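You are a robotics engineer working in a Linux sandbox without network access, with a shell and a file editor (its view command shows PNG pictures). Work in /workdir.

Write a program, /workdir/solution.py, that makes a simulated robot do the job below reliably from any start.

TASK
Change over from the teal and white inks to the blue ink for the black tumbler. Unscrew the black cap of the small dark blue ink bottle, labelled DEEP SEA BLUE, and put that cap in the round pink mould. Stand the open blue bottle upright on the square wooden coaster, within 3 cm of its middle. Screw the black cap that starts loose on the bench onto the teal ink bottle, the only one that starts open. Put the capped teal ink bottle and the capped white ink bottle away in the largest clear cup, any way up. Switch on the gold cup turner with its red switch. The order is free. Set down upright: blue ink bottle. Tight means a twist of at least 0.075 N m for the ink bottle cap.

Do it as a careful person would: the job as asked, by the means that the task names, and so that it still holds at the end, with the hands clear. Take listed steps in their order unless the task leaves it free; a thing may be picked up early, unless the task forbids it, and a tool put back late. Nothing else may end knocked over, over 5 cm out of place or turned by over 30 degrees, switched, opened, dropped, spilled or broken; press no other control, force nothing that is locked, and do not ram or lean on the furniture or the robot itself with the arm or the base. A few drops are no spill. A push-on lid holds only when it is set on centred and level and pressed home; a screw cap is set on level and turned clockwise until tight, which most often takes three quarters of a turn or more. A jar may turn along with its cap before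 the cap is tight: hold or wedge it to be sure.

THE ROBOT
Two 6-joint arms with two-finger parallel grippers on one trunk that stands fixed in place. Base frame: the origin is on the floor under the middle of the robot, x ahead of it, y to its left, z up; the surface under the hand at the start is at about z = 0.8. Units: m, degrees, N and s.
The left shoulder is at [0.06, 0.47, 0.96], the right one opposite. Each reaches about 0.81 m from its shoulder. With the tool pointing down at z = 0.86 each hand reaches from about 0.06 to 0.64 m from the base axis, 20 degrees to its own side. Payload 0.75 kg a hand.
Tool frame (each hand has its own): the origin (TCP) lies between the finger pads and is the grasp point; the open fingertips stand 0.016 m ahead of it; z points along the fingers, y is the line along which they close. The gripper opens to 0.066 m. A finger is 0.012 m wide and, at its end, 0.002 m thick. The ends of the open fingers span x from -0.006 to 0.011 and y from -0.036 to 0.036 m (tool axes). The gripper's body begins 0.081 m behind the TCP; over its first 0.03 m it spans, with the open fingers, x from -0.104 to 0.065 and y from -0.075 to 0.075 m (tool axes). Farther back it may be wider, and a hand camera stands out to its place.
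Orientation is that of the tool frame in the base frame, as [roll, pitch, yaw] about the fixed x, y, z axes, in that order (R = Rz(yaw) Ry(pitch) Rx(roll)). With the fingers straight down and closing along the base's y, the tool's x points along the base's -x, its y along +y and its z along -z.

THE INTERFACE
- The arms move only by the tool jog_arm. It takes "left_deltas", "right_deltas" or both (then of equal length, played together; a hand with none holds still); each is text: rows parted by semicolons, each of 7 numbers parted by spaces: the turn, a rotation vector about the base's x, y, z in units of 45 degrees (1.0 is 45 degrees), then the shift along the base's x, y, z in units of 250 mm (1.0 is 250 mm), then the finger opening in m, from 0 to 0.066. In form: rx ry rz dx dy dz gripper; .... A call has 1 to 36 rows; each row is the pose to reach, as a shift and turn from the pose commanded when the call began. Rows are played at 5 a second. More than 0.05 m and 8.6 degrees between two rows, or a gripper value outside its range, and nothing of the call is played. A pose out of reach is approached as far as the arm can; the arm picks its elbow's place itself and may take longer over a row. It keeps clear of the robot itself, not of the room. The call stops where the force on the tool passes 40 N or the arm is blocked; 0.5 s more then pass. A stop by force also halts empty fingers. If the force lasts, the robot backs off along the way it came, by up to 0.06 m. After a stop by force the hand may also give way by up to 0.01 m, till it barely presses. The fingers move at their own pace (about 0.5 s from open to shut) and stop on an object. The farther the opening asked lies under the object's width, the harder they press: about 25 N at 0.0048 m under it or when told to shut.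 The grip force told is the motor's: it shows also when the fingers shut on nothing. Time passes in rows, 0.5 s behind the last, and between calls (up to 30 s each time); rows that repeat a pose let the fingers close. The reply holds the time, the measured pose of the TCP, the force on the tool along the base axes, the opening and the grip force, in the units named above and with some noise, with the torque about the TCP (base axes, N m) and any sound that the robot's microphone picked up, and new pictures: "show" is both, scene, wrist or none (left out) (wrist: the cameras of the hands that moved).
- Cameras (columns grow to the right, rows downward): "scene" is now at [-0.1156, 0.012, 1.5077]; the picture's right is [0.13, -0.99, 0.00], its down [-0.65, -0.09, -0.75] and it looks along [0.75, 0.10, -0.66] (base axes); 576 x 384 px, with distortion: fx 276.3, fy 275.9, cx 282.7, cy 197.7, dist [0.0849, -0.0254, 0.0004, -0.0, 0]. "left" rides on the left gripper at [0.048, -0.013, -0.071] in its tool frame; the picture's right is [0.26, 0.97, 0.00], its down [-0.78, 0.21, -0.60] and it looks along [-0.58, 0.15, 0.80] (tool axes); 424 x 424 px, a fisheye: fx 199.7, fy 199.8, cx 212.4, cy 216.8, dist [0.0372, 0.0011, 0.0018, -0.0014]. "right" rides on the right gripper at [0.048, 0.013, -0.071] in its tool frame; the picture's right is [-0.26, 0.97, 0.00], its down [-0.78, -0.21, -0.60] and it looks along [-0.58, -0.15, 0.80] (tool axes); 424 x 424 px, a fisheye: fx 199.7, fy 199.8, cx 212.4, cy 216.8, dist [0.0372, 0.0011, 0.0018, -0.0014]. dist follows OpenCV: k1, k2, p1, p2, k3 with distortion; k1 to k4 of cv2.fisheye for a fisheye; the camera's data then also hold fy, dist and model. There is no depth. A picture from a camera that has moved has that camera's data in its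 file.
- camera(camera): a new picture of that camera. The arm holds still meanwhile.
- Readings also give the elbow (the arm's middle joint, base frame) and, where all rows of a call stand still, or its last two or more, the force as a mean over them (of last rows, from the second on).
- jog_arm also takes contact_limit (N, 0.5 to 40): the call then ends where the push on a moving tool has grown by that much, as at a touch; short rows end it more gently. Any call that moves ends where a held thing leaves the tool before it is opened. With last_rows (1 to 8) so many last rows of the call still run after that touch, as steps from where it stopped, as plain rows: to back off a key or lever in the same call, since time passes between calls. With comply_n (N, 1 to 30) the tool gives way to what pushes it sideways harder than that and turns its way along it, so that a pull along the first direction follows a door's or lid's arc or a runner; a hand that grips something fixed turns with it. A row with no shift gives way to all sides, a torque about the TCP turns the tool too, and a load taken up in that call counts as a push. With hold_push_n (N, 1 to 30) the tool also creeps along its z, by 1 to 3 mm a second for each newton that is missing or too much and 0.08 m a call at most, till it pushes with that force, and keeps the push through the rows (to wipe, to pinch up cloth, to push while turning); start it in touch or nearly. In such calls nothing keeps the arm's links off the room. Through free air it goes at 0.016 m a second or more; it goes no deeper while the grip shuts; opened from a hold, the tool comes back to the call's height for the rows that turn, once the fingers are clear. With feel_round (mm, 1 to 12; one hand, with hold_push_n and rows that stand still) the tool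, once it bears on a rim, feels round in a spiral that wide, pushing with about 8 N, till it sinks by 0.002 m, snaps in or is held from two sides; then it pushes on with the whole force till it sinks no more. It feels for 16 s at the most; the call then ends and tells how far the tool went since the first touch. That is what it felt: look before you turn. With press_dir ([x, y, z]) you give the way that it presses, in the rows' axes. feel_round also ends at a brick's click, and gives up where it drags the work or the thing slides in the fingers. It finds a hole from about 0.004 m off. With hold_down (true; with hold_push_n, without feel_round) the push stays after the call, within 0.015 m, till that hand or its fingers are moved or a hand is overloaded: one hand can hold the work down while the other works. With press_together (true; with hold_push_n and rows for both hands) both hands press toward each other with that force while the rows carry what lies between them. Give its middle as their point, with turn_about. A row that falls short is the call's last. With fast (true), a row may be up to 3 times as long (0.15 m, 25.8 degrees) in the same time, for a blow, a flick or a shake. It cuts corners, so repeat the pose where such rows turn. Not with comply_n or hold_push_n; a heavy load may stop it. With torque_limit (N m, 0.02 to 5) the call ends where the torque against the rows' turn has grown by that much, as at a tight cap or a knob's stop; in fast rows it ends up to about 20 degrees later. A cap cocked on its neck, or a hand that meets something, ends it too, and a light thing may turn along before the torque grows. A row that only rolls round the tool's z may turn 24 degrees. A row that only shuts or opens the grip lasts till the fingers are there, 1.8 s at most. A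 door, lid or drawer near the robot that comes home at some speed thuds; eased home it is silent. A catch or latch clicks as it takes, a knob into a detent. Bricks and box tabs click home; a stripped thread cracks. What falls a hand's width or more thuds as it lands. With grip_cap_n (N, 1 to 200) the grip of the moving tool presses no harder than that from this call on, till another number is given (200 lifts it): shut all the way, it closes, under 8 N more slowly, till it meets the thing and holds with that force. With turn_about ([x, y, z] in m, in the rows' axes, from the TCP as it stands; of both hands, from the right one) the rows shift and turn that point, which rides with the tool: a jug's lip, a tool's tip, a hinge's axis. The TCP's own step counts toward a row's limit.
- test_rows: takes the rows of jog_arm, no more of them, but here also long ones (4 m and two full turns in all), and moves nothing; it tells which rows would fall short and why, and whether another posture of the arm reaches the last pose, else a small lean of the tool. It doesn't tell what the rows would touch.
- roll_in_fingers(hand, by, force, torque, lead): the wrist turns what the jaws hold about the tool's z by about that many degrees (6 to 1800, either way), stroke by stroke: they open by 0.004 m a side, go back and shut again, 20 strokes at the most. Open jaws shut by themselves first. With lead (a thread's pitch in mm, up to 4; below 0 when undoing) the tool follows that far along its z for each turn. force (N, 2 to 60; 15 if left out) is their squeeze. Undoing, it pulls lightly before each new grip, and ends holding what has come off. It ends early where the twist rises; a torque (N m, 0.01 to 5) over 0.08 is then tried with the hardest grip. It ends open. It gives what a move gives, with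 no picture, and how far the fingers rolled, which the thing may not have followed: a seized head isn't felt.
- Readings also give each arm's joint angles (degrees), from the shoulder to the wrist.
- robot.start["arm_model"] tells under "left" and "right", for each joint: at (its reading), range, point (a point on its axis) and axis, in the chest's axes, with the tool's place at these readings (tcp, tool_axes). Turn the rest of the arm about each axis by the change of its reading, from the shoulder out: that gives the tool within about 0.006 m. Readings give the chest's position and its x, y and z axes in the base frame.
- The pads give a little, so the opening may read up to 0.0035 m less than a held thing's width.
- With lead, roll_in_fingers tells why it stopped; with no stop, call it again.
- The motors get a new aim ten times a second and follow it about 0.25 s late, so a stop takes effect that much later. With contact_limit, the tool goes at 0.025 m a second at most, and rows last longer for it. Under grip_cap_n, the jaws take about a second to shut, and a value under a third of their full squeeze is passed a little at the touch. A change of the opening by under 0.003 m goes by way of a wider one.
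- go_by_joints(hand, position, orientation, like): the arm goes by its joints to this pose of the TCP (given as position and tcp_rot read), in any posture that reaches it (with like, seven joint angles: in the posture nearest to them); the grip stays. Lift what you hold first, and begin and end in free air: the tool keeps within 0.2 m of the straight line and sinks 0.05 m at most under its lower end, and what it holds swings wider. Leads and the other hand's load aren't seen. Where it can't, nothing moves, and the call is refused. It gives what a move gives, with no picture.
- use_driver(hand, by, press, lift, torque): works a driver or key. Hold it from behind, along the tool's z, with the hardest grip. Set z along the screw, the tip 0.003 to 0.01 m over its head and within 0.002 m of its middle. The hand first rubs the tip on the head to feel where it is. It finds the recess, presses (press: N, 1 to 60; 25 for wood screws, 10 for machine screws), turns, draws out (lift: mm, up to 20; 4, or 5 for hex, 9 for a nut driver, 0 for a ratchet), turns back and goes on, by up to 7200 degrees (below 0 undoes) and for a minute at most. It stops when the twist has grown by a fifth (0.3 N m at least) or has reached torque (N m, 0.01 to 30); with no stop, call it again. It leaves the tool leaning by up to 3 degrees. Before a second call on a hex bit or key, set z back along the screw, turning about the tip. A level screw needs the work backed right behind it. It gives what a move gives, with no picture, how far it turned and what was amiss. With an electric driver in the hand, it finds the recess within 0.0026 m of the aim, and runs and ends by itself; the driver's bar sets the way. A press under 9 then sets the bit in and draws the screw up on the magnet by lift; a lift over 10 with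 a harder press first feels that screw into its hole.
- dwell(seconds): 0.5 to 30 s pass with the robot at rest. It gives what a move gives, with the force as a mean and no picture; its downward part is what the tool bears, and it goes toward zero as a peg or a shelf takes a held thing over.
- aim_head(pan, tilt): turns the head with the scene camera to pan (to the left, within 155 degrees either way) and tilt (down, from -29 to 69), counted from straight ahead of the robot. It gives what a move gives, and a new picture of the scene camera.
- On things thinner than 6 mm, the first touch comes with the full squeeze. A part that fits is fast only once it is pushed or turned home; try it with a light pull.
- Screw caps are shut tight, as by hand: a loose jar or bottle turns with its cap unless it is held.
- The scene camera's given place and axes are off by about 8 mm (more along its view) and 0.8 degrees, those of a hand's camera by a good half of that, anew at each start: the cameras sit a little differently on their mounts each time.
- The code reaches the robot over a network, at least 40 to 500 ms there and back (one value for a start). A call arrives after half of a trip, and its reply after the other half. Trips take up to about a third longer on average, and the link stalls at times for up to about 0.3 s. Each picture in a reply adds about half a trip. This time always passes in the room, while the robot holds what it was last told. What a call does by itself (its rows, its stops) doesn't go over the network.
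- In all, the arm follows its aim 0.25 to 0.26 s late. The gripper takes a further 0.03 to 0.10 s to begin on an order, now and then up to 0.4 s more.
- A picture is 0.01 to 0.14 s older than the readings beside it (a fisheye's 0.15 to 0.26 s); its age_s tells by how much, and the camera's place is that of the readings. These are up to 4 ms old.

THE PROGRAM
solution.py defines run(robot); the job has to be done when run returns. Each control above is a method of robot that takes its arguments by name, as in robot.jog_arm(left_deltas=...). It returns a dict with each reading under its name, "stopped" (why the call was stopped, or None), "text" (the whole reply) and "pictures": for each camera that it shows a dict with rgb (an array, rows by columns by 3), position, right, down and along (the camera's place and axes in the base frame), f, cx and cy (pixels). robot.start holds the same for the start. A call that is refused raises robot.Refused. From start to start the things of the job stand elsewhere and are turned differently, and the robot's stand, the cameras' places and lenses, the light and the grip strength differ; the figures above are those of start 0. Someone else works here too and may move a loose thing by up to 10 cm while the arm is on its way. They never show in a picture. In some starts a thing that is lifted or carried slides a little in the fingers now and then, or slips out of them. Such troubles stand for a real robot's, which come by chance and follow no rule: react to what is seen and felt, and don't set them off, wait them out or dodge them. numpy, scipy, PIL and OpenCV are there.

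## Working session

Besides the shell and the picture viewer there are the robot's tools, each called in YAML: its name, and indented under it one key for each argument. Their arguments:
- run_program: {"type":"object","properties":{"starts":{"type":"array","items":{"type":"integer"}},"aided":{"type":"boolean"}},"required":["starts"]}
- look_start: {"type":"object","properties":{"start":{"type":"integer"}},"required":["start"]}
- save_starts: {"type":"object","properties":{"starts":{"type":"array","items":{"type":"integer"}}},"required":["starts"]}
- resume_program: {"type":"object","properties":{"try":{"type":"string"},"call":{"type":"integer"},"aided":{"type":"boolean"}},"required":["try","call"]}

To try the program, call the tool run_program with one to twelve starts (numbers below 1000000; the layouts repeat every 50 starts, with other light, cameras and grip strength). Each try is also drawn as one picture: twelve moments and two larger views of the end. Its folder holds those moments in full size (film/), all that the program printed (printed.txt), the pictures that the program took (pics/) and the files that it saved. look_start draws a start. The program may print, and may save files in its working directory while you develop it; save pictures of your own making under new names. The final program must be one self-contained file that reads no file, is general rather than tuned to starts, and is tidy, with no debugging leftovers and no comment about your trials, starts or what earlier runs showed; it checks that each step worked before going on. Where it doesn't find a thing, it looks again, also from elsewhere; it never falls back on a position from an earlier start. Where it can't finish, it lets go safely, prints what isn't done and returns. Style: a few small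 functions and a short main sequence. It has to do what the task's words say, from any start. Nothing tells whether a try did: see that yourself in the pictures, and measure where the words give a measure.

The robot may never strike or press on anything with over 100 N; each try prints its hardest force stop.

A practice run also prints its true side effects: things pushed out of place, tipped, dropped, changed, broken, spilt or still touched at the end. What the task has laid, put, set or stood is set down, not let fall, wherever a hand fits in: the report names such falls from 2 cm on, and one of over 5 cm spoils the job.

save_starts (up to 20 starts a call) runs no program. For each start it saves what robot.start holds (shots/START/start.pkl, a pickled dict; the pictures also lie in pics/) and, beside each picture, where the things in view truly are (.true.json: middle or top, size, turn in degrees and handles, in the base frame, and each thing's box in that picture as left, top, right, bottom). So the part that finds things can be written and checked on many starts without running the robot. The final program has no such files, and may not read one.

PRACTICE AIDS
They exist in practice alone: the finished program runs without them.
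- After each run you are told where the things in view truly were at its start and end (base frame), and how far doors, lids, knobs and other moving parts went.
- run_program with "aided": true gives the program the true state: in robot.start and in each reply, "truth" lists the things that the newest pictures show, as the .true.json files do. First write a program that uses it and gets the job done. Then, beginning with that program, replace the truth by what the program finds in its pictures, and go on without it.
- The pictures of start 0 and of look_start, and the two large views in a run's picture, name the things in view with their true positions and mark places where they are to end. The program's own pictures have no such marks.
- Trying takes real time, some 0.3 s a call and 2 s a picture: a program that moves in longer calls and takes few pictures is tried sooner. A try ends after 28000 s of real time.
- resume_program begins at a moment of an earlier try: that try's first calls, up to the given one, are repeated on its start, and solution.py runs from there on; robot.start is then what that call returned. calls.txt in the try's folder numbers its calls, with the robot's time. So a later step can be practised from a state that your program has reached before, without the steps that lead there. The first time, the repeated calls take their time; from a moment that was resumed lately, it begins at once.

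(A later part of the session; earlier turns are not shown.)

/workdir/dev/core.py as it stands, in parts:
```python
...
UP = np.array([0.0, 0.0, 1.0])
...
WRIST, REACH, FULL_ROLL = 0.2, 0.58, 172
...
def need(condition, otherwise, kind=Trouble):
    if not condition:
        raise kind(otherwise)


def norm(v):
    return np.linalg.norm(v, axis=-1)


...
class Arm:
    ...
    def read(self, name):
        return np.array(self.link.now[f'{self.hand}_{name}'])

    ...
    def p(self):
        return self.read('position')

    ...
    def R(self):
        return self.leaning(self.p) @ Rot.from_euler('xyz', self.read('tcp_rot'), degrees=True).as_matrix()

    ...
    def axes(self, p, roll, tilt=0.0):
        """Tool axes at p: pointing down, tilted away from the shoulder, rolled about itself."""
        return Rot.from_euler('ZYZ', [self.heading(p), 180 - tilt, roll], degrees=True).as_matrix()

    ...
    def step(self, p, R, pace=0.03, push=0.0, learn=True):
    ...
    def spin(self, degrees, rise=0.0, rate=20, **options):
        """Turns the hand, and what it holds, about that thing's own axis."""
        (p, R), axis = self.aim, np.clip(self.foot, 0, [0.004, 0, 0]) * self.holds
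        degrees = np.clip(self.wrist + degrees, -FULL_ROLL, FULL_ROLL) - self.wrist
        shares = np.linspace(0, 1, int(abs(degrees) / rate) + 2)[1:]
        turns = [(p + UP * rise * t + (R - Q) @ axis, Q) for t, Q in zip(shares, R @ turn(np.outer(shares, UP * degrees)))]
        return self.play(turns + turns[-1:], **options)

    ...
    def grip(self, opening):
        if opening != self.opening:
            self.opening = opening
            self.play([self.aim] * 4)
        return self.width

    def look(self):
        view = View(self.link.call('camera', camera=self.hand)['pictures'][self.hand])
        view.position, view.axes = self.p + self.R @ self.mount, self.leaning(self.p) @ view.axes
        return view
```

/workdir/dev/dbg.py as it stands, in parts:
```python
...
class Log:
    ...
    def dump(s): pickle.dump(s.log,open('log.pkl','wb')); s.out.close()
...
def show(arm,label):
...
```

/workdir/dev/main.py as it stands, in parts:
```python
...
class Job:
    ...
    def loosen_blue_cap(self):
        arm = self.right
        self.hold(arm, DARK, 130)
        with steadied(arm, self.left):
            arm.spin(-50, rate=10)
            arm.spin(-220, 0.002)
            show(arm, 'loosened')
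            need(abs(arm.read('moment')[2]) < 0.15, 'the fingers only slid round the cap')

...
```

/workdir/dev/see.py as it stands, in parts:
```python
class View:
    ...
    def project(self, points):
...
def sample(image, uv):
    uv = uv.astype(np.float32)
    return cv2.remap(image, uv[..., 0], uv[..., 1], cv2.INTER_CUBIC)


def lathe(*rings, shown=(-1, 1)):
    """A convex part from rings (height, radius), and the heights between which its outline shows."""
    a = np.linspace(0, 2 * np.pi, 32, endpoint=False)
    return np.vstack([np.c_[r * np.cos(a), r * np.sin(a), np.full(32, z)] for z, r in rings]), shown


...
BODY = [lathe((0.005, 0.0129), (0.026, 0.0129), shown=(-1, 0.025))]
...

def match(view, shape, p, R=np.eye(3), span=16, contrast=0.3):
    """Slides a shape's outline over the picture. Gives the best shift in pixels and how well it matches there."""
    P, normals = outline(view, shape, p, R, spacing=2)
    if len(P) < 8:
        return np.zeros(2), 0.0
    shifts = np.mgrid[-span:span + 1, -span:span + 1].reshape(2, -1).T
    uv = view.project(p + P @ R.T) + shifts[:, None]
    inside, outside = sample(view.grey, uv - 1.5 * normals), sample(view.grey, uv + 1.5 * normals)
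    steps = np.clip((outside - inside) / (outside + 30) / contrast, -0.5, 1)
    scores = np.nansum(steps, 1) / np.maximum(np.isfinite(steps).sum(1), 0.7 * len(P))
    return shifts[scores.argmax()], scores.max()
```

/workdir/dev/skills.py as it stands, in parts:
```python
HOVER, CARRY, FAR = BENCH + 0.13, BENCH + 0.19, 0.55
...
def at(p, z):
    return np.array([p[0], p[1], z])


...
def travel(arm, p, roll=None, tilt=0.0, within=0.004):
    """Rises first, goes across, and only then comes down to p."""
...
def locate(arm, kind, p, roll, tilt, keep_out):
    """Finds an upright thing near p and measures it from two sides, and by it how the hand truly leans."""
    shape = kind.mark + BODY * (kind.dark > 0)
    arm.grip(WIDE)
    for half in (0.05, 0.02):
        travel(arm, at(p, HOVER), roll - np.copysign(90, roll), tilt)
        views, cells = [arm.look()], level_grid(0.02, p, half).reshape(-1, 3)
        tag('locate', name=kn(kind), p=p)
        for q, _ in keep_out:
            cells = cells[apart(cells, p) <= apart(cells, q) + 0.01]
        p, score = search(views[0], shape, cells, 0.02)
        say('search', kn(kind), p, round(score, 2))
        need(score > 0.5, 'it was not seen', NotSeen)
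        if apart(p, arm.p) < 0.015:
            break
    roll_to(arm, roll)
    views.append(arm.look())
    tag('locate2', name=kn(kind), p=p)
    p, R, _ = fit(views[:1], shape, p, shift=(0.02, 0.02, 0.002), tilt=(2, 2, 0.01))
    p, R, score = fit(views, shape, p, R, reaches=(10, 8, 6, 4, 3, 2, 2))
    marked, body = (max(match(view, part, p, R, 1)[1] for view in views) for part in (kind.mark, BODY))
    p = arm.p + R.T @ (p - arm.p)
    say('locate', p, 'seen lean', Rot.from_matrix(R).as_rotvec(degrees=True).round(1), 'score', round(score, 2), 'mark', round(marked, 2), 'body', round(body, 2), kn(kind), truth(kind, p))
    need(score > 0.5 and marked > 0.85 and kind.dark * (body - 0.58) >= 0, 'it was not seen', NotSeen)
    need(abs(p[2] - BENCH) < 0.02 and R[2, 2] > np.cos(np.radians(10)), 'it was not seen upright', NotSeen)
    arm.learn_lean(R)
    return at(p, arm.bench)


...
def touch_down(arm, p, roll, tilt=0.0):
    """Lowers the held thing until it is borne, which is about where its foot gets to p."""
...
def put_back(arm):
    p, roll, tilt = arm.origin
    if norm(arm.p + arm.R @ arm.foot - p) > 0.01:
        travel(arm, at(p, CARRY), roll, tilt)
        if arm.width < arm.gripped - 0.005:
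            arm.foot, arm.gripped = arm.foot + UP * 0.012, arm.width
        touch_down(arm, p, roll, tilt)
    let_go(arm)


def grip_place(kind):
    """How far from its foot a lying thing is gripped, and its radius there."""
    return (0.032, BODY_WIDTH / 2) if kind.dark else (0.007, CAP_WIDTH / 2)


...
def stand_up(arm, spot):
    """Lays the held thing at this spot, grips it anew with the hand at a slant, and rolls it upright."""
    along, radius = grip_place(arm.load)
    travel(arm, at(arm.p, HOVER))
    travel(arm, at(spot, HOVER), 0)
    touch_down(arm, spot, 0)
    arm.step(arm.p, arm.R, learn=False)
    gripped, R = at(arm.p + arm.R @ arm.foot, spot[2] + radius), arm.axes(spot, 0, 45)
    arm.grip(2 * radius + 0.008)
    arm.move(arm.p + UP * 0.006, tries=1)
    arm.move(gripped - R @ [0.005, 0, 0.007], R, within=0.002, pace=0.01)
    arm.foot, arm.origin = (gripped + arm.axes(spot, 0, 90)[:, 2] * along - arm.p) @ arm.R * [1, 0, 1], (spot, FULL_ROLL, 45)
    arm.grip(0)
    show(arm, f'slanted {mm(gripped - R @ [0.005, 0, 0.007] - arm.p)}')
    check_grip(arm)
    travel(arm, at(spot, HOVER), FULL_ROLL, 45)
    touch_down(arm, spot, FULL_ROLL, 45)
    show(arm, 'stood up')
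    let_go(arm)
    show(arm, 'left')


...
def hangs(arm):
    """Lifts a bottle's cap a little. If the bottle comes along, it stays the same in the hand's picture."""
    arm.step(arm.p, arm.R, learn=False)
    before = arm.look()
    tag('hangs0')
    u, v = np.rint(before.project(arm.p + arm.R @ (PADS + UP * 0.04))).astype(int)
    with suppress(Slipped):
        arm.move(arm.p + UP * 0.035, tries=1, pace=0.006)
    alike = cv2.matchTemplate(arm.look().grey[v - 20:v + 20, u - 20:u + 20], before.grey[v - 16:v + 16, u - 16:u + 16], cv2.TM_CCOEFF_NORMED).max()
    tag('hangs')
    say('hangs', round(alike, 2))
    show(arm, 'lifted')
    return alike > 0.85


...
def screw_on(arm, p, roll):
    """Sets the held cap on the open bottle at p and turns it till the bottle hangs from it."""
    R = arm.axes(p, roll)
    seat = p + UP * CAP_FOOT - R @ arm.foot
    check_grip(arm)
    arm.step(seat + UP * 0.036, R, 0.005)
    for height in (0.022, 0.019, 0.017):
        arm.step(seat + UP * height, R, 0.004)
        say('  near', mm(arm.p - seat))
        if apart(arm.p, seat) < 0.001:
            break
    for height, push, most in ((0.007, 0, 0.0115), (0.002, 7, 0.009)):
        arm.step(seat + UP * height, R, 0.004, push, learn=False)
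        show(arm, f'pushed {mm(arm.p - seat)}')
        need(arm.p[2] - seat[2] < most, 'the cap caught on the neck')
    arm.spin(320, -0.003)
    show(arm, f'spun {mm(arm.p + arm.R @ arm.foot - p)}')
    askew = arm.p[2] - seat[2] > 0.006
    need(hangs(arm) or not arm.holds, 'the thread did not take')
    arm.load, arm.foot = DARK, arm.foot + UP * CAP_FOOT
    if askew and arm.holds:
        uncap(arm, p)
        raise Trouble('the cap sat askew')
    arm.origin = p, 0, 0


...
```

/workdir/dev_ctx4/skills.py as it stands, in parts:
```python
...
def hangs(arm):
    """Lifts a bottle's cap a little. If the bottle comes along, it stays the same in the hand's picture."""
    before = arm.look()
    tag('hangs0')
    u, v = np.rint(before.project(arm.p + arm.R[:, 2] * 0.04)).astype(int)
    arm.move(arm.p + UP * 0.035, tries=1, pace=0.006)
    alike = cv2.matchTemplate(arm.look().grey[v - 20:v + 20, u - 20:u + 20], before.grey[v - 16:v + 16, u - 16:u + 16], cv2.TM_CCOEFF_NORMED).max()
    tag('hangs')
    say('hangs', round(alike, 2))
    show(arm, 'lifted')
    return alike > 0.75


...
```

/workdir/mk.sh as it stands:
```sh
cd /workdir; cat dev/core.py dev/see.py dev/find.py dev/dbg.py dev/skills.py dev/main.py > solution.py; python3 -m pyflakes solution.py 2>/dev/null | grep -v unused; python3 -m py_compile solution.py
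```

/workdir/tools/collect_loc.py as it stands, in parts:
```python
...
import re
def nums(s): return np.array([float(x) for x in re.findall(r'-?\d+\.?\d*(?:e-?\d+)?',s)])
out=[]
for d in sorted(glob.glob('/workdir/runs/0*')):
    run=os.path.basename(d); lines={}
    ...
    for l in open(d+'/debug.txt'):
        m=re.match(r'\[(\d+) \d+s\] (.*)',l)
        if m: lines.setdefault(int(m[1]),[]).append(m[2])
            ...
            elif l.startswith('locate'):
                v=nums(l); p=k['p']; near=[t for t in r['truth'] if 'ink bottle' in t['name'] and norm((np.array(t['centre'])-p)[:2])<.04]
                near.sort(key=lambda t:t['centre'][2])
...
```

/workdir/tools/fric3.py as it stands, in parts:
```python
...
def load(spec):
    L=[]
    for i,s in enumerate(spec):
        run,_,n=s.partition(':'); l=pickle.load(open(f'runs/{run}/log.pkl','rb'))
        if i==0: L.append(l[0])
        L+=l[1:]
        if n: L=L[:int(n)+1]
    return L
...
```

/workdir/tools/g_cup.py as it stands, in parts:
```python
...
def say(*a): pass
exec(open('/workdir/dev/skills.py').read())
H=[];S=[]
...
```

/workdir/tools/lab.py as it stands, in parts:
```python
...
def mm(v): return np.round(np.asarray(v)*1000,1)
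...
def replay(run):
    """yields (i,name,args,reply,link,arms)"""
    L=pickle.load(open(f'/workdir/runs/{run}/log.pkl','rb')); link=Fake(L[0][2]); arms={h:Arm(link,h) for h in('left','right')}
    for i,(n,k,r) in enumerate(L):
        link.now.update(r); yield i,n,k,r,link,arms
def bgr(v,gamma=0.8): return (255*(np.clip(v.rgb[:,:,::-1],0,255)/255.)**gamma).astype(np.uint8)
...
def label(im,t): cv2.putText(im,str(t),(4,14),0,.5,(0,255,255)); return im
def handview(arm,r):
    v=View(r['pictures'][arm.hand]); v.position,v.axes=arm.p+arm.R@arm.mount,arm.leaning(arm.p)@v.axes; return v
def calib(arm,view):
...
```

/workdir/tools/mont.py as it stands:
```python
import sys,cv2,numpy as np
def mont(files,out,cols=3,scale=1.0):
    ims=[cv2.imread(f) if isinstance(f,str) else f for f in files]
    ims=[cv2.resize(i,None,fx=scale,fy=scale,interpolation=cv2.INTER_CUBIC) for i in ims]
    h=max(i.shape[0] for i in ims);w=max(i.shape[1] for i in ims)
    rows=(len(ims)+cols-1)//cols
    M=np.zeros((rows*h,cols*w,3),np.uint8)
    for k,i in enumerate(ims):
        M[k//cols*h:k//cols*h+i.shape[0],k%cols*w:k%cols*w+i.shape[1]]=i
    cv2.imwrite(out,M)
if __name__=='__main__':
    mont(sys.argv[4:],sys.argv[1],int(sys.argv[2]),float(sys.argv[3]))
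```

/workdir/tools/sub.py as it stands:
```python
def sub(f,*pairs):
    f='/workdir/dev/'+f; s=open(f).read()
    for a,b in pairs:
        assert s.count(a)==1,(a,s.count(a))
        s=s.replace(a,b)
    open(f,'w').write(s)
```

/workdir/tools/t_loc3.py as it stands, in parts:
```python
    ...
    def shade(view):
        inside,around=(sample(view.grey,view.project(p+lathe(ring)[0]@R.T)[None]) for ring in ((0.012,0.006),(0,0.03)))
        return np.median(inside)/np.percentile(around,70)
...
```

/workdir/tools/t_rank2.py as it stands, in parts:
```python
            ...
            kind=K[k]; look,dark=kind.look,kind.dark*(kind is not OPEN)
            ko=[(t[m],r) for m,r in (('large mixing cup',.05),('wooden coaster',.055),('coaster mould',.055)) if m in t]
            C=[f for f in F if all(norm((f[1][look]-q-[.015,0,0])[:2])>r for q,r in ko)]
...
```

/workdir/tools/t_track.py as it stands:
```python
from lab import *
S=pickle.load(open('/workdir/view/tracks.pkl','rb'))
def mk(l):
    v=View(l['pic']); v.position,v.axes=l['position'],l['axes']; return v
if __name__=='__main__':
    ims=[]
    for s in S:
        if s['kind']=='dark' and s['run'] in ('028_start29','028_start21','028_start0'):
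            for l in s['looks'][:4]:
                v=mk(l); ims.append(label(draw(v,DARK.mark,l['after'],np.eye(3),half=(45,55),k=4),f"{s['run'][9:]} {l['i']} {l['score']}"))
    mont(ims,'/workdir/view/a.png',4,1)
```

```bash
cd /workdir/tools && python3 - <<'EOF'
from sub import sub
sub('skills.py',
('''    marked, body = (max(match(view, part, p, R, 1)[1] for view in views) for part in (kind.mark, BODY))
''','''    marked, body = max(match(view, kind.mark, p, R, 1)[1] for view in views), np.mean([shade(view, p, R) for view in views])
'''),
("kind.dark * (body - 0.58) >= 0","kind.dark * (body - 0.52) < 0.04"),
('''    for height, push, most in ((0.007, 0, 0.0115), (0.002, 7, 0.009)):
        arm.step(seat + UP * height, R, 0.004, push, learn=False)
        show(arm, f'pushed {mm(arm.p - seat)}')
        need(arm.p[2] - seat[2] < most, 'the cap caught on the neck')
    arm.spin(320, -0.003)
''','''    for height, push in ((0.007, 0), (0.002, 7)):
        arm.step(seat + UP * height, R, 0.004, push, learn=False)
        show(arm, f'pushed {mm(arm.p - seat)}')
        if arm.p[2] - seat[2] > 0.013:
            break
    else:
        arm.spin(320, -0.003)
'''))
sub('see.py',
('''def match(view''','''def shade(view, p, R):
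    """How bright the body of a bottle at p is beside the bench around it."""
    inside, around = (sample(view.grey, view.project(p + lathe(ring)[0] @ R.T)[None]) for ring in ((0.012, 0.006), (0, 0.03)))
    return np.median(inside) / np.percentile(around, 70)


def match(view'''))
EOF
cat > t_cupmove.py <<'EOF'
from lab import *
for d in sorted(glob.glob('/workdir/runs/029*')):
    run=os.path.basename(d); last=None; out=''; lastcall=0
    for i,n,k,r,link,arms in replay(run):
        c=[t for t in r.get('truth',[]) if t['name']=='large mixing cup']
        if c and r.get('pictures'):
            c=c[0]; now=np.r_[c['centre'][:2],c['yaw']]
            if last is not None and (norm(now[:2]-last[:2])>.0015 or abs((now[2]-last[2]+180)%360-180)>3 or c.get('tilt',0)>1): out+=f" | {lastcall}-{i} {k.get('tag','')} {mm(now[:2]-last[:2]).astype(int)} y{(now[2]-last[2]+180)%360-180:.0f} t{c.get('tilt')}"
            last=now; lastcall=i
    print(run,out)
EOF
python3 t_cupmove.py
```

```text
029_start10  | 34-37  [ 1 -2] y-1 t0 | 37-43  [ 2 -2] y-4 t0 | 235-238  [4 2] y0 t1 | 238-245  [3 2] y2 t0
029_start12  | 228-230  [ 3 -1] y-1 t0 | 296-303  [0 2] y0 t0
029_start13  | 32-35  [ 1 -2] y-1 t1 | 266-269  [2 1] y0 t1 | 269-275  [2 2] y3 t0
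029_start28  | 35-38  [-1 -3] y0 t0 | 245-247 cup [1 2] y0 t0 | 250-256  [2 1] y-3 t0
029_start29  | 35-38  [ 1 -3] y0 t0 | 244-250  [4 1] y-3 t0
029_start51  | 35-38  [ 1 -2] y-1 t1
029_start53  | 35-38  [ 3 -2] y-1 t1 | 281-284  [2 1] y0 t0 | 284-290  [3 0] y2 t0
029_start54  | 50-54 lying [76 27] y1 t0 | 169-181 survey [-14  -8] y-13 t0 | 443-449  [4 0] y3 t0
029_start56  | 33-36  [ 0 -2] y-1 t1 | 235-241  [3 1] y4 t0
029_start58  | 38-41  [ 0 -2] y-1 t1 | 41-47  [ 5 -5] y-15 t0 | 288-291  [2 1] y1 t0 | 291-298  [4 1] y0 t0
029_start61  | 232-235  [2 0] y1 t1 | 235-241  [2 1] y0 t0
029_start64  | 38-41  [ 1 -3] y0 t1 | 41-47  [2 0] y-4 t0 | 251-254  [2 1] y-1 t1 | 254-260  [5 0] y5 t0
```

```bash
cd /workdir && cat dev/t_drop.py; for s in 1 3 5; do echo "## $s"; grep -vE "track drift|search|calib|=====|then \|" runs/026_start$s/debug.txt | sed -n '1,/left \|/p' | cut -c1-190 | tail -14; done
```

```text
def run(robot):
    robot = Log(robot); job = Job(robot)
    rng = np.random.default_rng(int(abs(robot.start['left_position'][0]) * 1e5))
    try:
        for arm in job.arms: calibrate(arm)
        for arm, kind, liked in ((job.left, CAP, -160), (job.right, DARK, 130), (job.left, WHITE, 90)):
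            first = [1]
            def step():
                job.hold(arm, kind, liked)
                if first:
                    first.pop(); travel(arm, arm.p + [rng.uniform(0, .05), rng.uniform(-.03, .03), rng.uniform(.08, .16)], rng.uniform(-150, 150))
                    arm.move(arm.p, arm.axes(arm.p, arm.roll, rng.uniform(5, 25)))
                    arm.grip(.04); arm.grip(0); raise Trouble('test drop')
                say('RETAKEN!', kn(kind)); put_back(arm)
            job.attempt(step); job.dropped = None
        job.survey(0)
    except Trouble as trouble:
        say('GAVE UP!', trouble)
    finally:
        robot.dump()
## 1
[14 19s] locate [0.3153 0.1258 0.8004] seen lean [-4.7  1.   0. ] score 1.0 mark 1.0 body 0.77 cap ('true', [4.7, 4.2])
[24 31s] take cap roll -140 width 0.0204 foot [ 2.8  0.  17.1] force 33.3
## 3
[11 16s] locate [0.374  0.0837 0.7891] seen lean [0.3 0.5 0. ] score 0.95 mark 1.0 body 0.94 cap ('true', [-4.0, -3.7])
[21 28s] take cap roll -160 width 0.0206 foot [ 3.  -0.  18.3] force 26.9
## 5
[15 22s] locate [0.3205 0.0848 0.7969] seen lean [-1.8  4.8  0. ] score 0.99 mark 1.0 body 0.8 cap ('true', [-0.5, -4.8])
[25 35s] take cap roll -160 width 0.021 foot [ 2.8 -0.  18.4] force 33.0
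```

```bash
cd /workdir && for s in 1 3 5; do echo "## $s"; grep -E "take |slanted|stood up|\] left|TROUBLE|RETAKEN|spot|STOP" runs/026_start$s/debug.txt | sed -n '1,9p' | cut -c1-190; done
```

```text
## 1
[24 31s] take cap roll -140 width 0.0204 foot [ 2.8  0.  17.1] force 33.3
[32 45s] TROUBLE test drop
[60 87s] take cap roll -170.0 width 0.0208 foot [ 1.9  0.  21.8] force 33.0
[61 87s] spot [0.27   0.06   0.8031]
[76 116s] slanted [ 0.6  2.5 -6.5] | tcp [0.271 0.056 0.829] roll -1 w 0.0195 Fz 12.4 Mz 0.02 | cap [0.265, 0.073, 0.809] tilt 106
[82 127s] stood up | tcp [0.262 0.074 0.834] roll 174 w 0.0194 Fz 6.7 Mz 0.03 | cap [0.266, 0.065, 0.838] tilt 24
[92 144s] left | tcp [0.26  0.081 0.961] roll 175 w 0.032 Fz 2.5 Mz 0.04 | cap [0.264, 0.124, 0.809] tilt 105
[122 191s] take cap roll -160 width 0.0201 foot [ 2.9 -0.  19.1] force 33.4
[123 191s] RETAKEN! cap
## 3
[21 28s] take cap roll -160 width 0.0206 foot [ 3.  -0.  18.3] force 26.9
[29 43s] TROUBLE test drop
[66 102s] take cap roll -106.76070226275374 width 0.0203 foot [ 1.8  0.  22.8] force 27.1
[67 102s] spot [ 0.47   -0.16    0.7958]
[83 132s] slanted [ 0.1 -0.3 -2.5] | tcp [ 0.468 -0.161  0.817] roll -1 w 0.0201 Fz 1.8 Mz 0.05 | cap [0.468, -0.18, 0.811] tilt 105
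[89 145s] stood up | tcp [ 0.466 -0.164  0.813] roll 173 w 0.0201 Fz 13.3 Mz -0.01 | cap [0.477, -0.172, 0.824] tilt 16
[95 157s] left | tcp [ 0.469 -0.165  0.933] roll 162 w 0.0335 Fz 3.2 Mz -0.02 | cap [0.474, -0.18, 0.817] tilt 0
[121 195s] take cap roll 0 width 0.0203 foot [ 3.5  0.  18.6] force 26.7
[151 242s] take cap roll -160 width 0.02 foot [ 1.4  0.  17.9] force 27.0
## 5
[25 35s] take cap roll -160 width 0.021 foot [ 2.8 -0.  18.4] force 33.0
[33 50s] TROUBLE test drop
[60 88s] take cap roll 100.53300741448584 width 0.0175 foot [ 2.   0.  18.8] force 32.9
[61 88s] spot [0.27   0.     0.7985]
[76 118s] slanted [-0.5 -0.5 -2.7] | tcp [ 0.27  -0.001  0.82 ] roll 2 w 0.0171 Fz -0.1 Mz -0.08 | cap [0.257, -0.018, 0.81] tilt 108
[82 130s] stood up | tcp [ 0.268 -0.004  0.816] roll 175 w 0.0171 Fz 13.9 Mz -0.05 | cap [0.261, 0.008, 0.836] tilt 20
[88 141s] left | tcp [ 0.273 -0.006  0.928] roll 173 w 0.03 Fz -1.1 Mz 0.0 | cap [0.264, -0.003, 0.817] tilt 0
[113 181s] take cap roll -160 width 0.0208 foot [ 3.2 -0.  19.4] force 32.8
[114 181s] RETAKEN! cap
```

```bash
cd /workdir/tools && cat > t_hangs.py <<'EOF'
from lab import *
import re
def nums(s): return np.array([float(x) for x in re.findall(r'-?\d+\.?\d*(?:e-?\d+)?',s)])
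out=[]
for d in sorted(glob.glob('/workdir/runs/0*')):
    run=os.path.basename(d); lines={}
    if int(run[:3])<27 or not os.path.exists(d+'/log.pkl'): continue
    for l in open(d+'/debug.txt'):
        m=re.match(r'\[(\d+) \d+s\] (.*)',l)
        if m: lines.setdefault(int(m[1]),[]).append(m[2])
    for i,n,k,r,link,arms in replay(run):
        for l in lines.get(i,[]):
            if l.startswith('calib'):
                a=arms[l.split()[1]]; a.mount=a.mount+nums(l)[:3]/1000
        if k.get('tag') in('hangs0','hangs'):
            a=arms[k['camera']]; v=handview(a,r); look=dict(pic=r['pictures'][a.hand],position=v.position,axes=v.axes,p=a.p,R=a.R)
            b=sorted([t for t in r['truth'] if t['name'].endswith('ink bottle')],key=lambda t:norm((np.array(t['centre'])-a.p)[:2])); look['z']=b[0]['centre'][2] if b else 0
            if k['tag']=='hangs0': first=look
            else: out.append(dict(run=run,looks=[first,look],alike=nums([l for l in lines[i] if l.startswith('hangs')][0])[0],hangs=look['z']-first['z']>.01))
pickle.dump(out,open('/workdir/view/hangs.pkl','wb'))
from t_track import mk
ims=[]
for o in sorted([o for o in out if o['hangs']],key=lambda o:o['alike'])[:3]+sorted([o for o in out if not o['hangs']],key=lambda o:-o['alike'])[:3]:
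    for l in o['looks']:
        v=mk(l); u,w=np.rint(v.project(l['p']+l['R']@[.0025,0,.04])).astype(int); im=bgr(v); cv2.rectangle(im,(u-16,w-16),(u+16,w+16),(0,255,0),1)
        ims.append(label(cv2.resize(im[w-50:w+70,u-55:u+55],None,fx=3.3,fy=3.3,interpolation=cv2.INTER_CUBIC),f"{o['run'][9:]} {o['alike']} {o['hangs']}"))
mont(ims,'/workdir/view/a.png',4,1)
print(sorted(o['alike'] for o in out if o['hangs'])[:8].__repr__().replace('np.float64',''),sorted(o['alike'] for o in out if not o['hangs'])[-8:].__repr__().replace('np.float64',''))
EOF
python3 t_hangs.py
```

```text
[(0.89), (0.9), (0.9), (0.94), (0.95), (0.95), (0.96), (0.96)] [(0.66), (0.66), (0.67), (0.68), (0.7), (0.79), (0.8), (0.85)]
```

View /workdir/view/a.png

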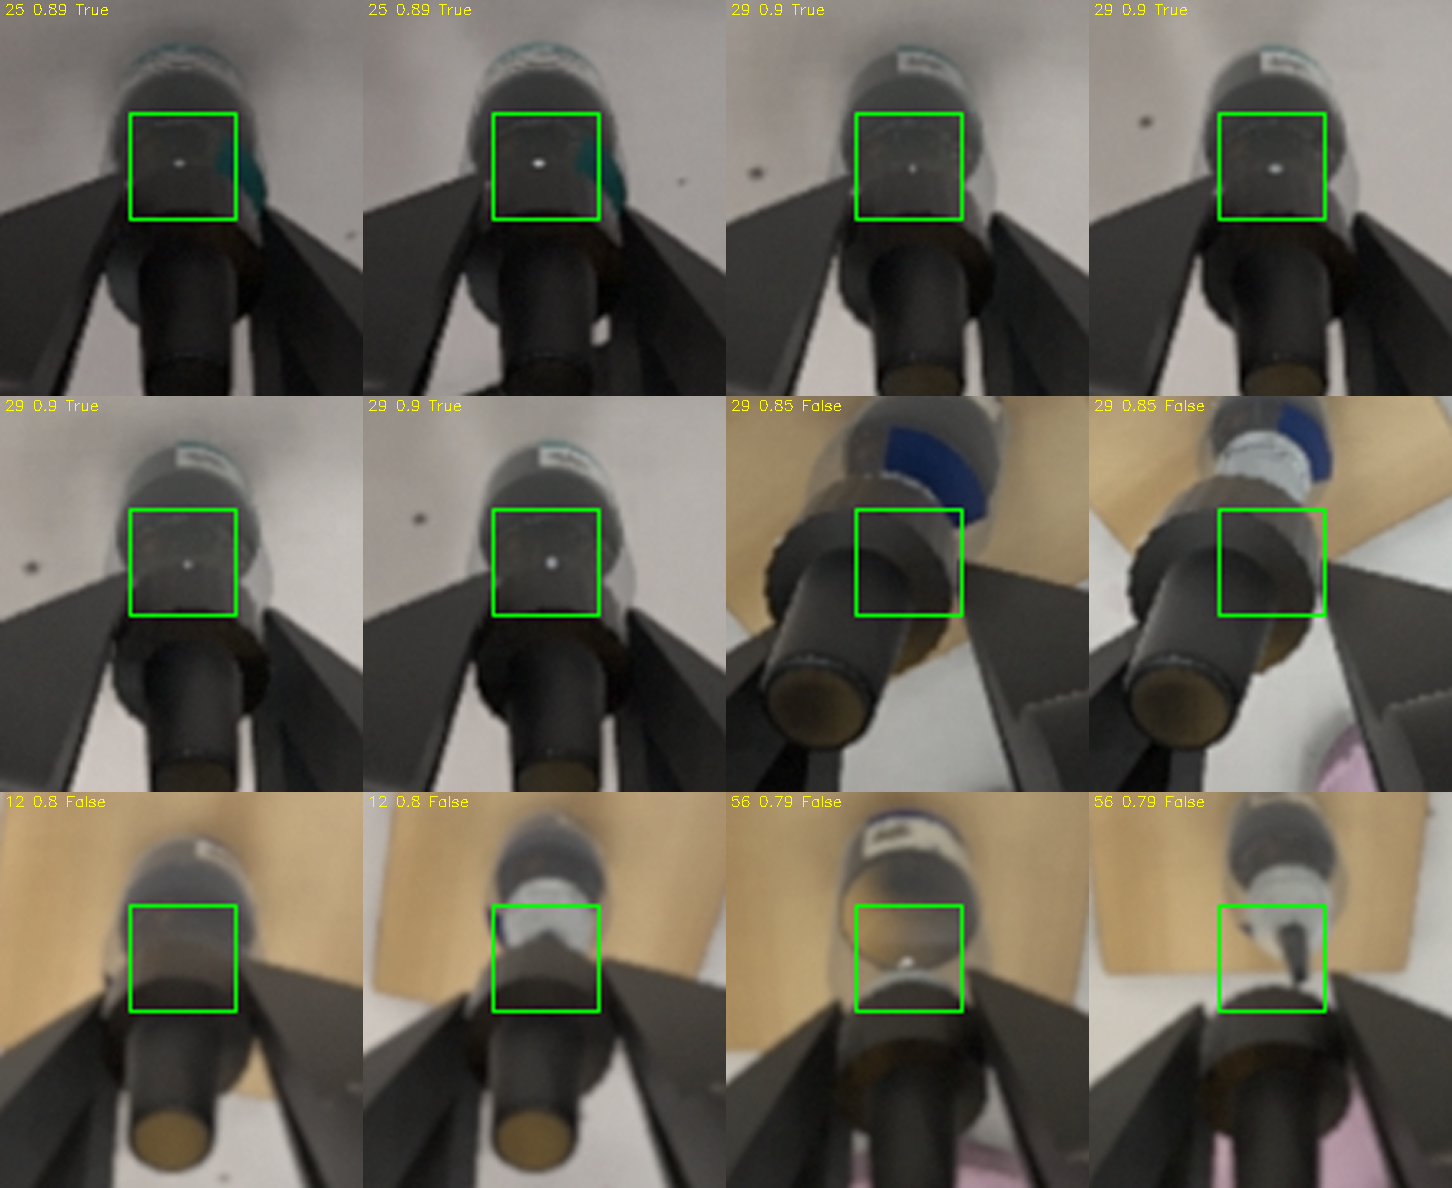

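```bash
cd /workdir/tools && cat > t_hangs2.py <<'EOF'
from t_track import *
H=pickle.load(open('/workdir/view/hangs.pkl','rb'))
for z in (.04,.05,.06,.07):
  for h in (16,20,24):
    res={True:[],False:[]}
    for o in H:
        a,b=(mk(l) for l in o['looks']); l=o['looks'][0]
        u,v=np.rint(a.project(l['p']+l['R']@[.0025,0,z])).astype(int); g=h+4
        res[bool(o['hangs'])].append(round(float(cv2.matchTemplate(b.grey[v-g:v+g,u-g:u+g],a.grey[v-h:v+h,u-h:u+h],cv2.TM_CCOEFF_NORMED).max()),2))
    print(z,h,sorted(res[True])[:4],sorted(res[False])[-4:])
EOF
python3 t_hangs2.py
```

```text
0.04 16 [0.89, 0.9, 0.9, 0.94] [0.7, 0.79, 0.8, 0.86]
0.04 20 [0.95, 0.95, 0.96, 0.97] [0.74, 0.77, 0.79, 0.79]
0.04 24 [0.93, 0.97, 0.97, 0.97] [0.76, 0.76, 0.78, 0.82]
0.05 16 [0.87, 0.88, 0.89, 0.91] [0.44, 0.48, 0.6, 0.67]
0.05 20 [0.94, 0.95, 0.95, 0.95] [0.56, 0.57, 0.61, 0.62]
0.05 24 [0.93, 0.96, 0.96, 0.96] [0.66, 0.67, 0.67, 0.68]
0.06 16 [0.96, 0.96, 0.96, 0.96] [0.2, 0.2, 0.54, 0.54]
0.06 20 [0.95, 0.95, 0.96, 0.96] [0.35, 0.36, 0.36, 0.5]
0.06 24 [0.92, 0.94, 0.96, 0.96] [0.51, 0.51, 0.54, 0.56]
0.07 16 [0.97, 0.97, 0.97, 0.97] [0.04, 0.09, 0.3, 0.37]
0.07 20 [0.95, 0.96, 0.96, 0.96] [0.14, 0.23, 0.25, 0.43]
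0.07 24 [0.94, 0.94, 0.95, 0.96] [0.4, 0.43, 0.47, 0.51]
```

```bash
cd /workdir/tools && python3 - <<'EOF'
from sub import sub
sub('skills.py',
("PADS + UP * 0.04","PADS + UP * 0.07"),
("return alike > 0.85","return alike > 0.7"),
('''        travel(arm, at(p, CARRY), roll, tilt)
        if arm.width''','''        travel(arm, at(p, CARRY + 0.02), roll, tilt)
        if arm.width'''),
('''    along, radius = grip_place(arm.load)
''','''    (along, radius), slant = grip_place(arm.load), 45 if arm.load.dark else 40
'''),
("arm.axes(spot, 0, 45)","arm.axes(spot, 0, slant)"),
("(spot, FULL_ROLL, 45)\n    arm.grip(0)","(spot, FULL_ROLL, slant)\n    arm.grip(0)"),
("FULL_ROLL, 45)\n    touch_down(arm, spot, FULL_ROLL, 45)","FULL_ROLL, slant)\n    touch_down(arm, spot, FULL_ROLL, slant)"))
EOF
cat > margins.sh <<'EOF'
cd /workdir; F=$(for r in $@; do ls runs/${r}_*/debug.txt; done)
for pat in "\] calib" "search white" "search dark" "search open" "search cap" "holder seen" "\] above" "  over" "  cup" "\] stands" ; do echo "$pat: $(cat $F | grep -- "$pat" | awk '{print $NF}' | sort -n | head -14 | tr '\n' ' ') n=$(cat $F | grep -c -- "$pat")"; done
echo "locate: $(cat $F | grep '\] locate' | sed -E 's/.*score ([0-9.]+) mark ([0-9.]+) body [0-9.]+ ([a-z]+).*/\1 \2 \3/' | sort -n | head -16 | tr '\n' ',')"
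echo "switch: $(cat $F | grep '\] switch' | sed -E 's/.*\] ([0-9.]+).*/\1/' | sort -n | head -10 | tr '\n' ' ')"
echo "held: $(cat $F | grep '\] held' | awk '{print $4}' | sort -n | sed -n '1,4p;$p' | tr '\n' ' ')"
echo "take: $(cat $F | grep '\] take ' | awk '{print $4,$8}' | sort -k1,1 -k2n | awk '{if($1!=k){if(k)print k,a,b; k=$1;a=$2} b=$2} END{print k,a,b}' | tr '\n' ',')"
echo "loosened w,Mz: $(cat $F | grep '\] loosened' | sed -E 's/.* w ([0-9.]+) Fz [-0-9.]+ Mz ([-0-9.]+).* rel ([0-9]+)/\1 \2 \3/' | tr '\n' ',')"
echo "tight: $(cat $F | grep '\] tight' | sed -E 's/.* w ([0-9.]+) Fz [-0-9.]+ Mz ([-0-9.]+).*/\1 \2/' | tr '\n' ',')"
EOF
sh margins.sh 027 028 029
```

```text
\] calib: 0.81 0.82 0.82 0.87 0.88 0.89 0.93 0.94 0.94 0.94 0.95 0.95 0.95 0.95  n=56
search white: 0.37 0.44 0.7 0.76 0.77 0.87 0.87 0.87 0.92 0.92 0.92 0.92 0.93 0.93  n=53
search dark: 0.51 0.61 0.68 0.7 0.72 0.72 0.73 0.74 0.74 0.74 0.75 0.76 0.76 0.78  n=41
search open: 0.45 0.45 0.46 0.47 0.48 0.49 0.51 0.52 0.55 0.59 0.6 0.61 0.62 0.7  n=70
search cap: 0.2 0.35 0.37 0.38 0.39 0.4 0.4 0.43 0.44 0.45 0.5 0.51 0.53 0.61  n=60
holder seen: 0.5 0.51 0.52 0.53 0.53 0.54 0.55 0.56 0.57 0.58 0.59 0.59 0.59 0.59  n=106
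\] above: 0.83 0.85 0.86 0.86 0.87 0.87 0.88 0.88 0.88 0.88 0.88 0.88 0.89 0.89  n=118
  over: 0.61 0.64 0.66 0.66 0.66 0.66 0.67 0.67 0.67 0.68 0.69 0.69 0.7 0.7  n=55
  cup: 0.79 0.8 0.8 0.84 0.84 0.84 0.85 0.86 0.86 0.89 0.89 0.9 0.9 0.92  n=216
\] stands: 0.56 0.65 0.67 0.67 0.69 0.73 0.73 0.74 0.74 0.75 0.75 0.76 0.77 0.77  n=92
locate: 0.0 0.08 open,0.0 0.13 open,0.4 0.68 white,0.46 0.82 dark,0.51 0.63 cap,0.55 0.89 dark,0.57 0.3 open,0.58 0.33 open,0.58 1.0 open,0.61 0.84 dark,0.62 0.94 white,0.62 1.0 open,0.63 0.88 dark,0.64 0.99 white,0.64 1.0 dark,0.65 1.0 dark,
switch: 0.8 0.83 0.83 0.84 0.85 0.85 0.86 0.86 0.86 0.86 
held: 0.0234 0.0234 0.0234 0.0234 0.0251 
take: cap 0.02 0.0212,dark 0.0198 0.0212,open 0.0259 0.0266,white 0.02 0.0254,
loosened w,Mz: 0.0206 -0.06 271,0.0208 -0.06 271 in coaster [0.425, -0.17, 0.806],0.0202 -0.07 270,0.0206 -0.1 271,0.0205 -0.06 272 in coaster [0.408, -0.145, 0.806],0.02 -0.04 258 in coaster [0.423, -0.123, 0.806],0.0211 -0.07 270,0.0207 -0.07 269,0.0202 -0.09 269,0.0198 -0.08 259 in coaster [0.423, -0.123, 0.806],0.0198 -0.06 269,0.0209 -0.13 269 in coaster [0.43, -0.108, 0.806],0.0182 0.0 265,0.0207 -0.01 271,0.0208 -0.02 268,0.0211 -0.06 270,0.0199 -0.08 270,0.0205 -0.04 270,0.0207 0.0 270 in coaster [0.43, -0.108, 0.806],0.0208 -0.06 269,0.0204 -0.1 272,0.0205 -0.02 271,0.0207 -0.04 269,0.0208 -0.03 271,0.0204 -0.04 271,0.0209 -0.05 269,0.0208 -0.08 270,
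tight: 0.02 -0.2,0.0197 -0.19,0.0204 -0.16,0.0201 -0.17,0.0198 -0.24,0.02 -0.1,0.0202 -0.21,0.0203 -0.15,0.02 -0.17,0.0198 -0.12,0.0203 -0.09,0.0208 -0.19,0.0209 -0.12,0.0203 -0.1,0.0197 -0.13,0.0208 -0.2,0.0201 -0.11,0.0203 -0.15,0.0208 -0.2,0.02 -0.17,0.0205 -0.23,0.0202 -0.07,0.02 -0.13,0.0198 -0.2,0.0204 -0.08,0.0202 -0.16,
```

```bash
cd /workdir/tools && cat > t_mz.py <<'EOF'
from lab import *
for run in ('029_start28','029_start10','029_start58'):
    lines={}
    last={}; out=''
    for i,n,k,r,link,arms in replay(run):
        for h,a in arms.items():
            w=a.wrist
            if n=='jog_arm' and h+'_deltas' in k and abs(w-last[h])>30: out+=f"{i}{h[0]} {w-last[h]:.0f}:{a.read('moment')[2]:+.2f}{'h' if .005<a.width<.03 else ''}  "
            last[h]=w
    print(run,out)
EOF
python3 t_mz.py; grep -E "loosened|tight \||unscrewed|spun" ../runs/029_start28/debug.txt | cut -c1-90; grep -h -i "Mz" ../runs/016*/debug.txt ../runs/015*/debug.txt 2>/dev/null | cut -c1-170 | head -30
```

```text
029_start28 13l 89:+0.05  55r 40:+0.00  61r 90:+0.01  86r -55:-0.03h  90r 54:+0.00h  95r -49:-0.07h  96r -220:+0.00h  105r 314:+0.07h  117r -330:-0.03h  154l -69:-0.02  159l -90:-0.05  174l 90:+0.02  179l -89:+0.01  205l 319:+0.07h  215l -279:-0.01h  221l 53:+0.07h  226l -54:-0.01h  232l 46:-0.20h  267l 170:+0.04  
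029_start10 11l 90:-0.03  54r 40:+0.00  56r 90:+0.08  82r -55:+0.03h  86r 54:+0.04h  91r -49:-0.13h  92r -220:-0.06h  102r 314:+0.05h  114r -330:-0.03h  151l -70:-0.03  153l -90:-0.02  166l 90:+0.06  168l -89:-0.04  194l 319:+0.06h  204l -279:+0.01h  209l 54:+0.00h  213l -54:-0.05h  219l 46:-0.20h  256l 170:+0.02  
029_start58 13l 90:+0.04  58r 40:+0.03  63r 89:+0.02  90r -55:-0.04h  94r 55:+0.02h  99r -50:-0.04h  100r -219:-0.04h  109r 314:+0.07h  121r -330:-0.13h  155l -90:-0.01  160l 89:+0.07  188l -70:-0.03  190l -90:-0.05  203l 210:-0.02  208l -90:-0.06  228l -119:-0.04h  242l 319:+0.04h  252l -280:-0.05h  258l 55:+0.03h  263l -54:-0.10h  270l 46:-0.20h  309l 171:+0.00  
[97 125s] loosened | tcp [ 0.416 -0.12   1.05 ] roll -149 w 0.0207 Fz 17.0 Mz 0.0 | blue  
[118 161s] unscrewed | tcp [ 0.424 -0.111  0.892] roll -165 w 0.0204 Fz 15.0 Mz -0.03 | bl
[206 282s] spun [ 2.8  1.3 56. ] | tcp [0.44  0.182 0.877] roll 160 w 0.0208 Fz 18.1 Mz 0.
[233 320s] tight | tcp [0.422 0.121 1.05 ] roll -73 w 0.0208 Fz 12.7 Mz -0.2 | teal  [0.42
[24 28s] gripped tcp [ 0.2995 -0.0981  0.8747] roll 150 w 0.0205 bottle [0.3, -0.1, 0.843] 0 -90.0 cap-b (array([ 0.,  0., 30.]), 0, -90.0, 0.0) Fz -0.5 Mz 0.05
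[26 30s] push 10 tcp [ 0.2998 -0.0977  0.8745] roll 150 w 0.0205 bottle [0.3, -0.1, 0.843] 0 -90.0 cap-b (array([ 0.,  0., 30.]), 0, -90.0, 0.0) Fz 6.3 Mz -0.03
[28 31s]   turned tcp [ 0.3005 -0.0986  0.8748] roll 125 w 0.0205 bottle [0.301, -0.1, 0.843] 0 -66.0 cap-b (array([ 0.,  0., 30.]), 0, -66.0, 0.0) Fz 6.4 Mz -0.07
[30 33s]   turned tcp [ 0.3014 -0.0994  0.8747] roll 100 w 0.0205 bottle [0.302, -0.101, 0.843] 0 -41.0 cap-b (array([ 0.,  0., 30.]), 1, -41.0, 0.0) Fz 6.4 Mz -0.09
[32 34s] push 15 tcp [ 0.301  -0.0994  0.8745] roll 100 w 0.0205 bottle [0.302, -0.101, 0.843] 0 -41.0 cap-b (array([ 0.,  0., 30.]), 1, -41.0, 0.0) Fz 12.2 Mz 0.02
[34 36s]   turned tcp [ 0.3001 -0.0992  0.8744] roll 76 w 0.0205 bottle [0.301, -0.101, 0.843] 0 -18.0 cap-b (array([ 0.,  0., 30.]), 0, -17.0, 1.0) Fz 12.8 Mz -0.1
[36 37s]   turned tcp [ 0.2997 -0.0991  0.8744] roll 51 w 0.0205 bottle [0.301, -0.101, 0.843] 0 7.0 cap-b (array([ 0.,  1., 30.]), 0, 7.0, 0.0) Fz 12.4 Mz -0.07
[38 39s] push 20 tcp [ 0.2991 -0.0989  0.8739] roll 51 w 0.0205 bottle [0.3, -0.101, 0.843] 1 7.0 cap-b (array([ 0.,  1., 30.]), 1, 7.0, 0.0) Fz 17.7 Mz 0.11
[40 40s]   turned tcp [ 0.2984 -0.0987  0.8734] roll 27 w 0.0204 bottle [0.299, -0.1, 0.843] 0 30.0 cap-b (array([ 0.,  0., 30.]), 1, 30.0, 0.0) Fz 16.4 Mz -0.03
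[42 42s]   turned tcp [ 0.2979 -0.0985  0.8732] roll 2 w 0.0204 bottle [0.299, -0.1, 0.843] 0 54.0 cap-b (array([ 0.,  0., 30.]), 0, 54.0, 0.0) Fz 20.1 Mz -0.08
[44 44s] push 25 tcp [ 0.2978 -0.0989  0.8729] roll 2 w 0.0204 bottle [0.299, -0.1, 0.843] 1 54.0 cap-b (array([-1.,  0., 30.]), 1, 54.0, 0.0) Fz 21.9 Mz 0.07
[46 45s]   turned tcp [ 0.2977 -0.1008  0.8675] roll -23 w 0.0205 bottle [0.298, -0.102, 0.843] 1 76.0 cap-b (array([ 1.,  0., 30.]), 1, 76.0, 0.0) Fz 21.3 Mz -0.02
[48 47s]   turned tcp [ 0.2992 -0.1024  0.8676] roll -48 w 0.0205 bottle [0.299, -0.104, 0.843] 1 101.0 cap-b (array([ 1.,  0., 30.]), 1, 101.0, 0.0) Fz 21.5 Mz -0.03
[50 48s] eased tcp [ 0.2993 -0.1023  0.868 ] roll -48 w 0.0204 bottle [0.3, -0.104, 0.843] 1 101.0 cap-b (array([ 0.,  1., 30.]), 1, 101.0, 0.0) Fz -0.5 Mz 0.0
[54 55s] let go tcp [ 0.3005 -0.1019  0.9302] roll -48 w 0.0311 bottle [0.299, -0.104, 0.843] 0 101.0 cap-b None Fz -2.6 Mz -0.01
[99 118s] push miss [ 0.6 -0.5  1.7] tcp [0.264  0.0893 0.8769] roll -163 w 0.0203 bottle [0.266, 0.099, 0.843] 1 150.0 cap-b (array([-1.,  1., 32.]), 2, -45.0, 165.0) Fz
[101 122s] spun tcp [0.264  0.0895 0.8743] roll 127 w 0.0203 bottle [0.265, 0.099, 0.843] 0 146.0 cap-b (array([ 0.,  1., 30.]), 1, 26.0, 240.0) Fz 12.6 Mz 0.06
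[105 129s] back tcp [0.2643 0.0895 0.875 ] roll -160 w 0.0361 bottle [0.265, 0.099, 0.843] 0 146.0 cap-b (array([ 0.,  0., 31.]), 0, 26.0, 240.0) Fz -2.2 Mz 0.0
[107 131s] regrip tcp [0.2639 0.0893 0.8751] roll -160 w 0.0198 bottle [0.265, 0.099, 0.843] 1 146.0 cap-b (array([ 0.,  0., 31.]), 1, 26.0, 240.0) Fz 0.6 Mz -0.05
[109 132s] push 20 tcp [0.262  0.0896 0.8741] roll -160 w 0.0198 bottle [0.263, 0.099, 0.843] 1 146.0 cap-b (array([ 0.,  1., 30.]), 1, 27.0, 241.0) Fz 15.2 Mz 0.0
[111 134s] turn tcp [0.2618 0.09   0.8739] roll -141 w 0.0198 bottle [0.263, 0.1, 0.843] 1 145.0 cap-b (array([ 0.,  0., 30.]), 1, 7.0, 222.0) Fz 18.4 Mz 0.05
[113 135s] turn tcp [0.2616 0.0903 0.874 ] roll -120 w 0.0198 bottle [0.263, 0.1, 0.843] 1 145.0 cap-b (array([ 0.,  0., 30.]), 1, -13.0, 202.0) Fz 17.0 Mz 0.0
[115 136s] turn tcp [0.2611 0.0906 0.8737] roll -101 w 0.0198 bottle [0.262, 0.1, 0.843] 1 141.0 cap-b (array([ 0.,  0., 30.]), 1, -32.0, 187.0) Fz 17.9 Mz 0.11
[117 138s] turn tcp [0.2607 0.0908 0.8733] roll -81 w 0.0197 bottle [0.262, 0.101, 0.843] 0 131.0 cap-b (array([ 0.,  0., 30.]), 0, -52.0, 177.0) Fz 17.9 Mz 0.17
[119 139s] turn tcp [0.2605 0.0911 0.8731] roll -61 w 0.0197 bottle [0.262, 0.101, 0.843] 0 112.0 cap-b (array([ 0.,  0., 30.]), 0, -71.0, 177.0) Fz 16.1 Mz 0.2
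[121 140s] turn tcp [0.2605 0.0914 0.8731] roll -41 w 0.0197 bottle [0.261, 0.101, 0.843] 0 93.0 cap-b (array([ 0.,  1., 30.]), 0, -91.0, 176.0) Fz 18.7 Mz 0.14
[123 142s] turn tcp [0.2603 0.0915 0.873 ] roll -21 w 0.0197 bottle [0.261, 0.101, 0.843] 1 74.0 cap-b (array([ 0.,  1., 30.]), 1, -111.0, 175.0) Fz 17.9 Mz 0.15
[125 143s] turn tcp [0.2601 0.0917 0.873 ] roll -1 w 0.0197 bottle [0.261, 0.102, 0.843] 1 54.0 cap-b (array([ 0.,  0., 30.]), 1, -131.0, 175.0) Fz 16.4 Mz 0.14
[127 144s] turn tcp [0.2598 0.092  0.8728] roll 19 w 0.0198 bottle [0.261, 0.102, 0.843] 1 34.0 cap-b (array([ 0.,  0., 30.]), 1, -151.0, 175.0) Fz 16.3 Mz 0.16
[129 146s] turn tcp [0.2599 0.0924 0.8727] roll 39 w 0.0198 bottle [0.261, 0.103, 0.843] 1 14.0 cap-b (array([ 0.,  0., 30.]), 1, -171.0, 175.0) Fz 16.9 Mz 0.16
```

```bash
cd /workdir && python3 - <<'EOF'
import glob,re,sys
sys.path.insert(0,'tools')
from sub import sub
sub('main.py',("abs(arm.read('moment')[2]) < 0.15","abs(arm.read('moment')[2]) < 0.2"))
out=[]
for d in sorted(glob.glob('runs/02[789]*/debug.txt')):
    t=open(d).read(); a=re.findall(r'pushed .* rel (\d+)',t); b=re.findall(r'\] tight .* rel (\d+)',t); c=re.findall(r'let go .*teal.* rel (\d+)',t)
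    if a and b and c: out.append(((int(b[-1])-int(a[-1])+180)%360-180,(int(c[-1])-int(a[-1])+180)%360-180))
print(out)
EOF
sh mk.sh; cat dev/t_drop.py >> solution.py
```

```text
[(1, -1), (-3, -2), (3, 2), (1, 0), (1, 1), (0, 1), (1, 0), (-1, -2), (-1, -2), (1, 1), (0, 0), (1, 1), (1, 1), (0, 0), (0, 0), (2, 2), (-12, -13), (0, 0), (1, 1), (1, 1), (1, 1), (1, 1), (1, 1), (1, 1), (-1, -1), (0, 0)]
```

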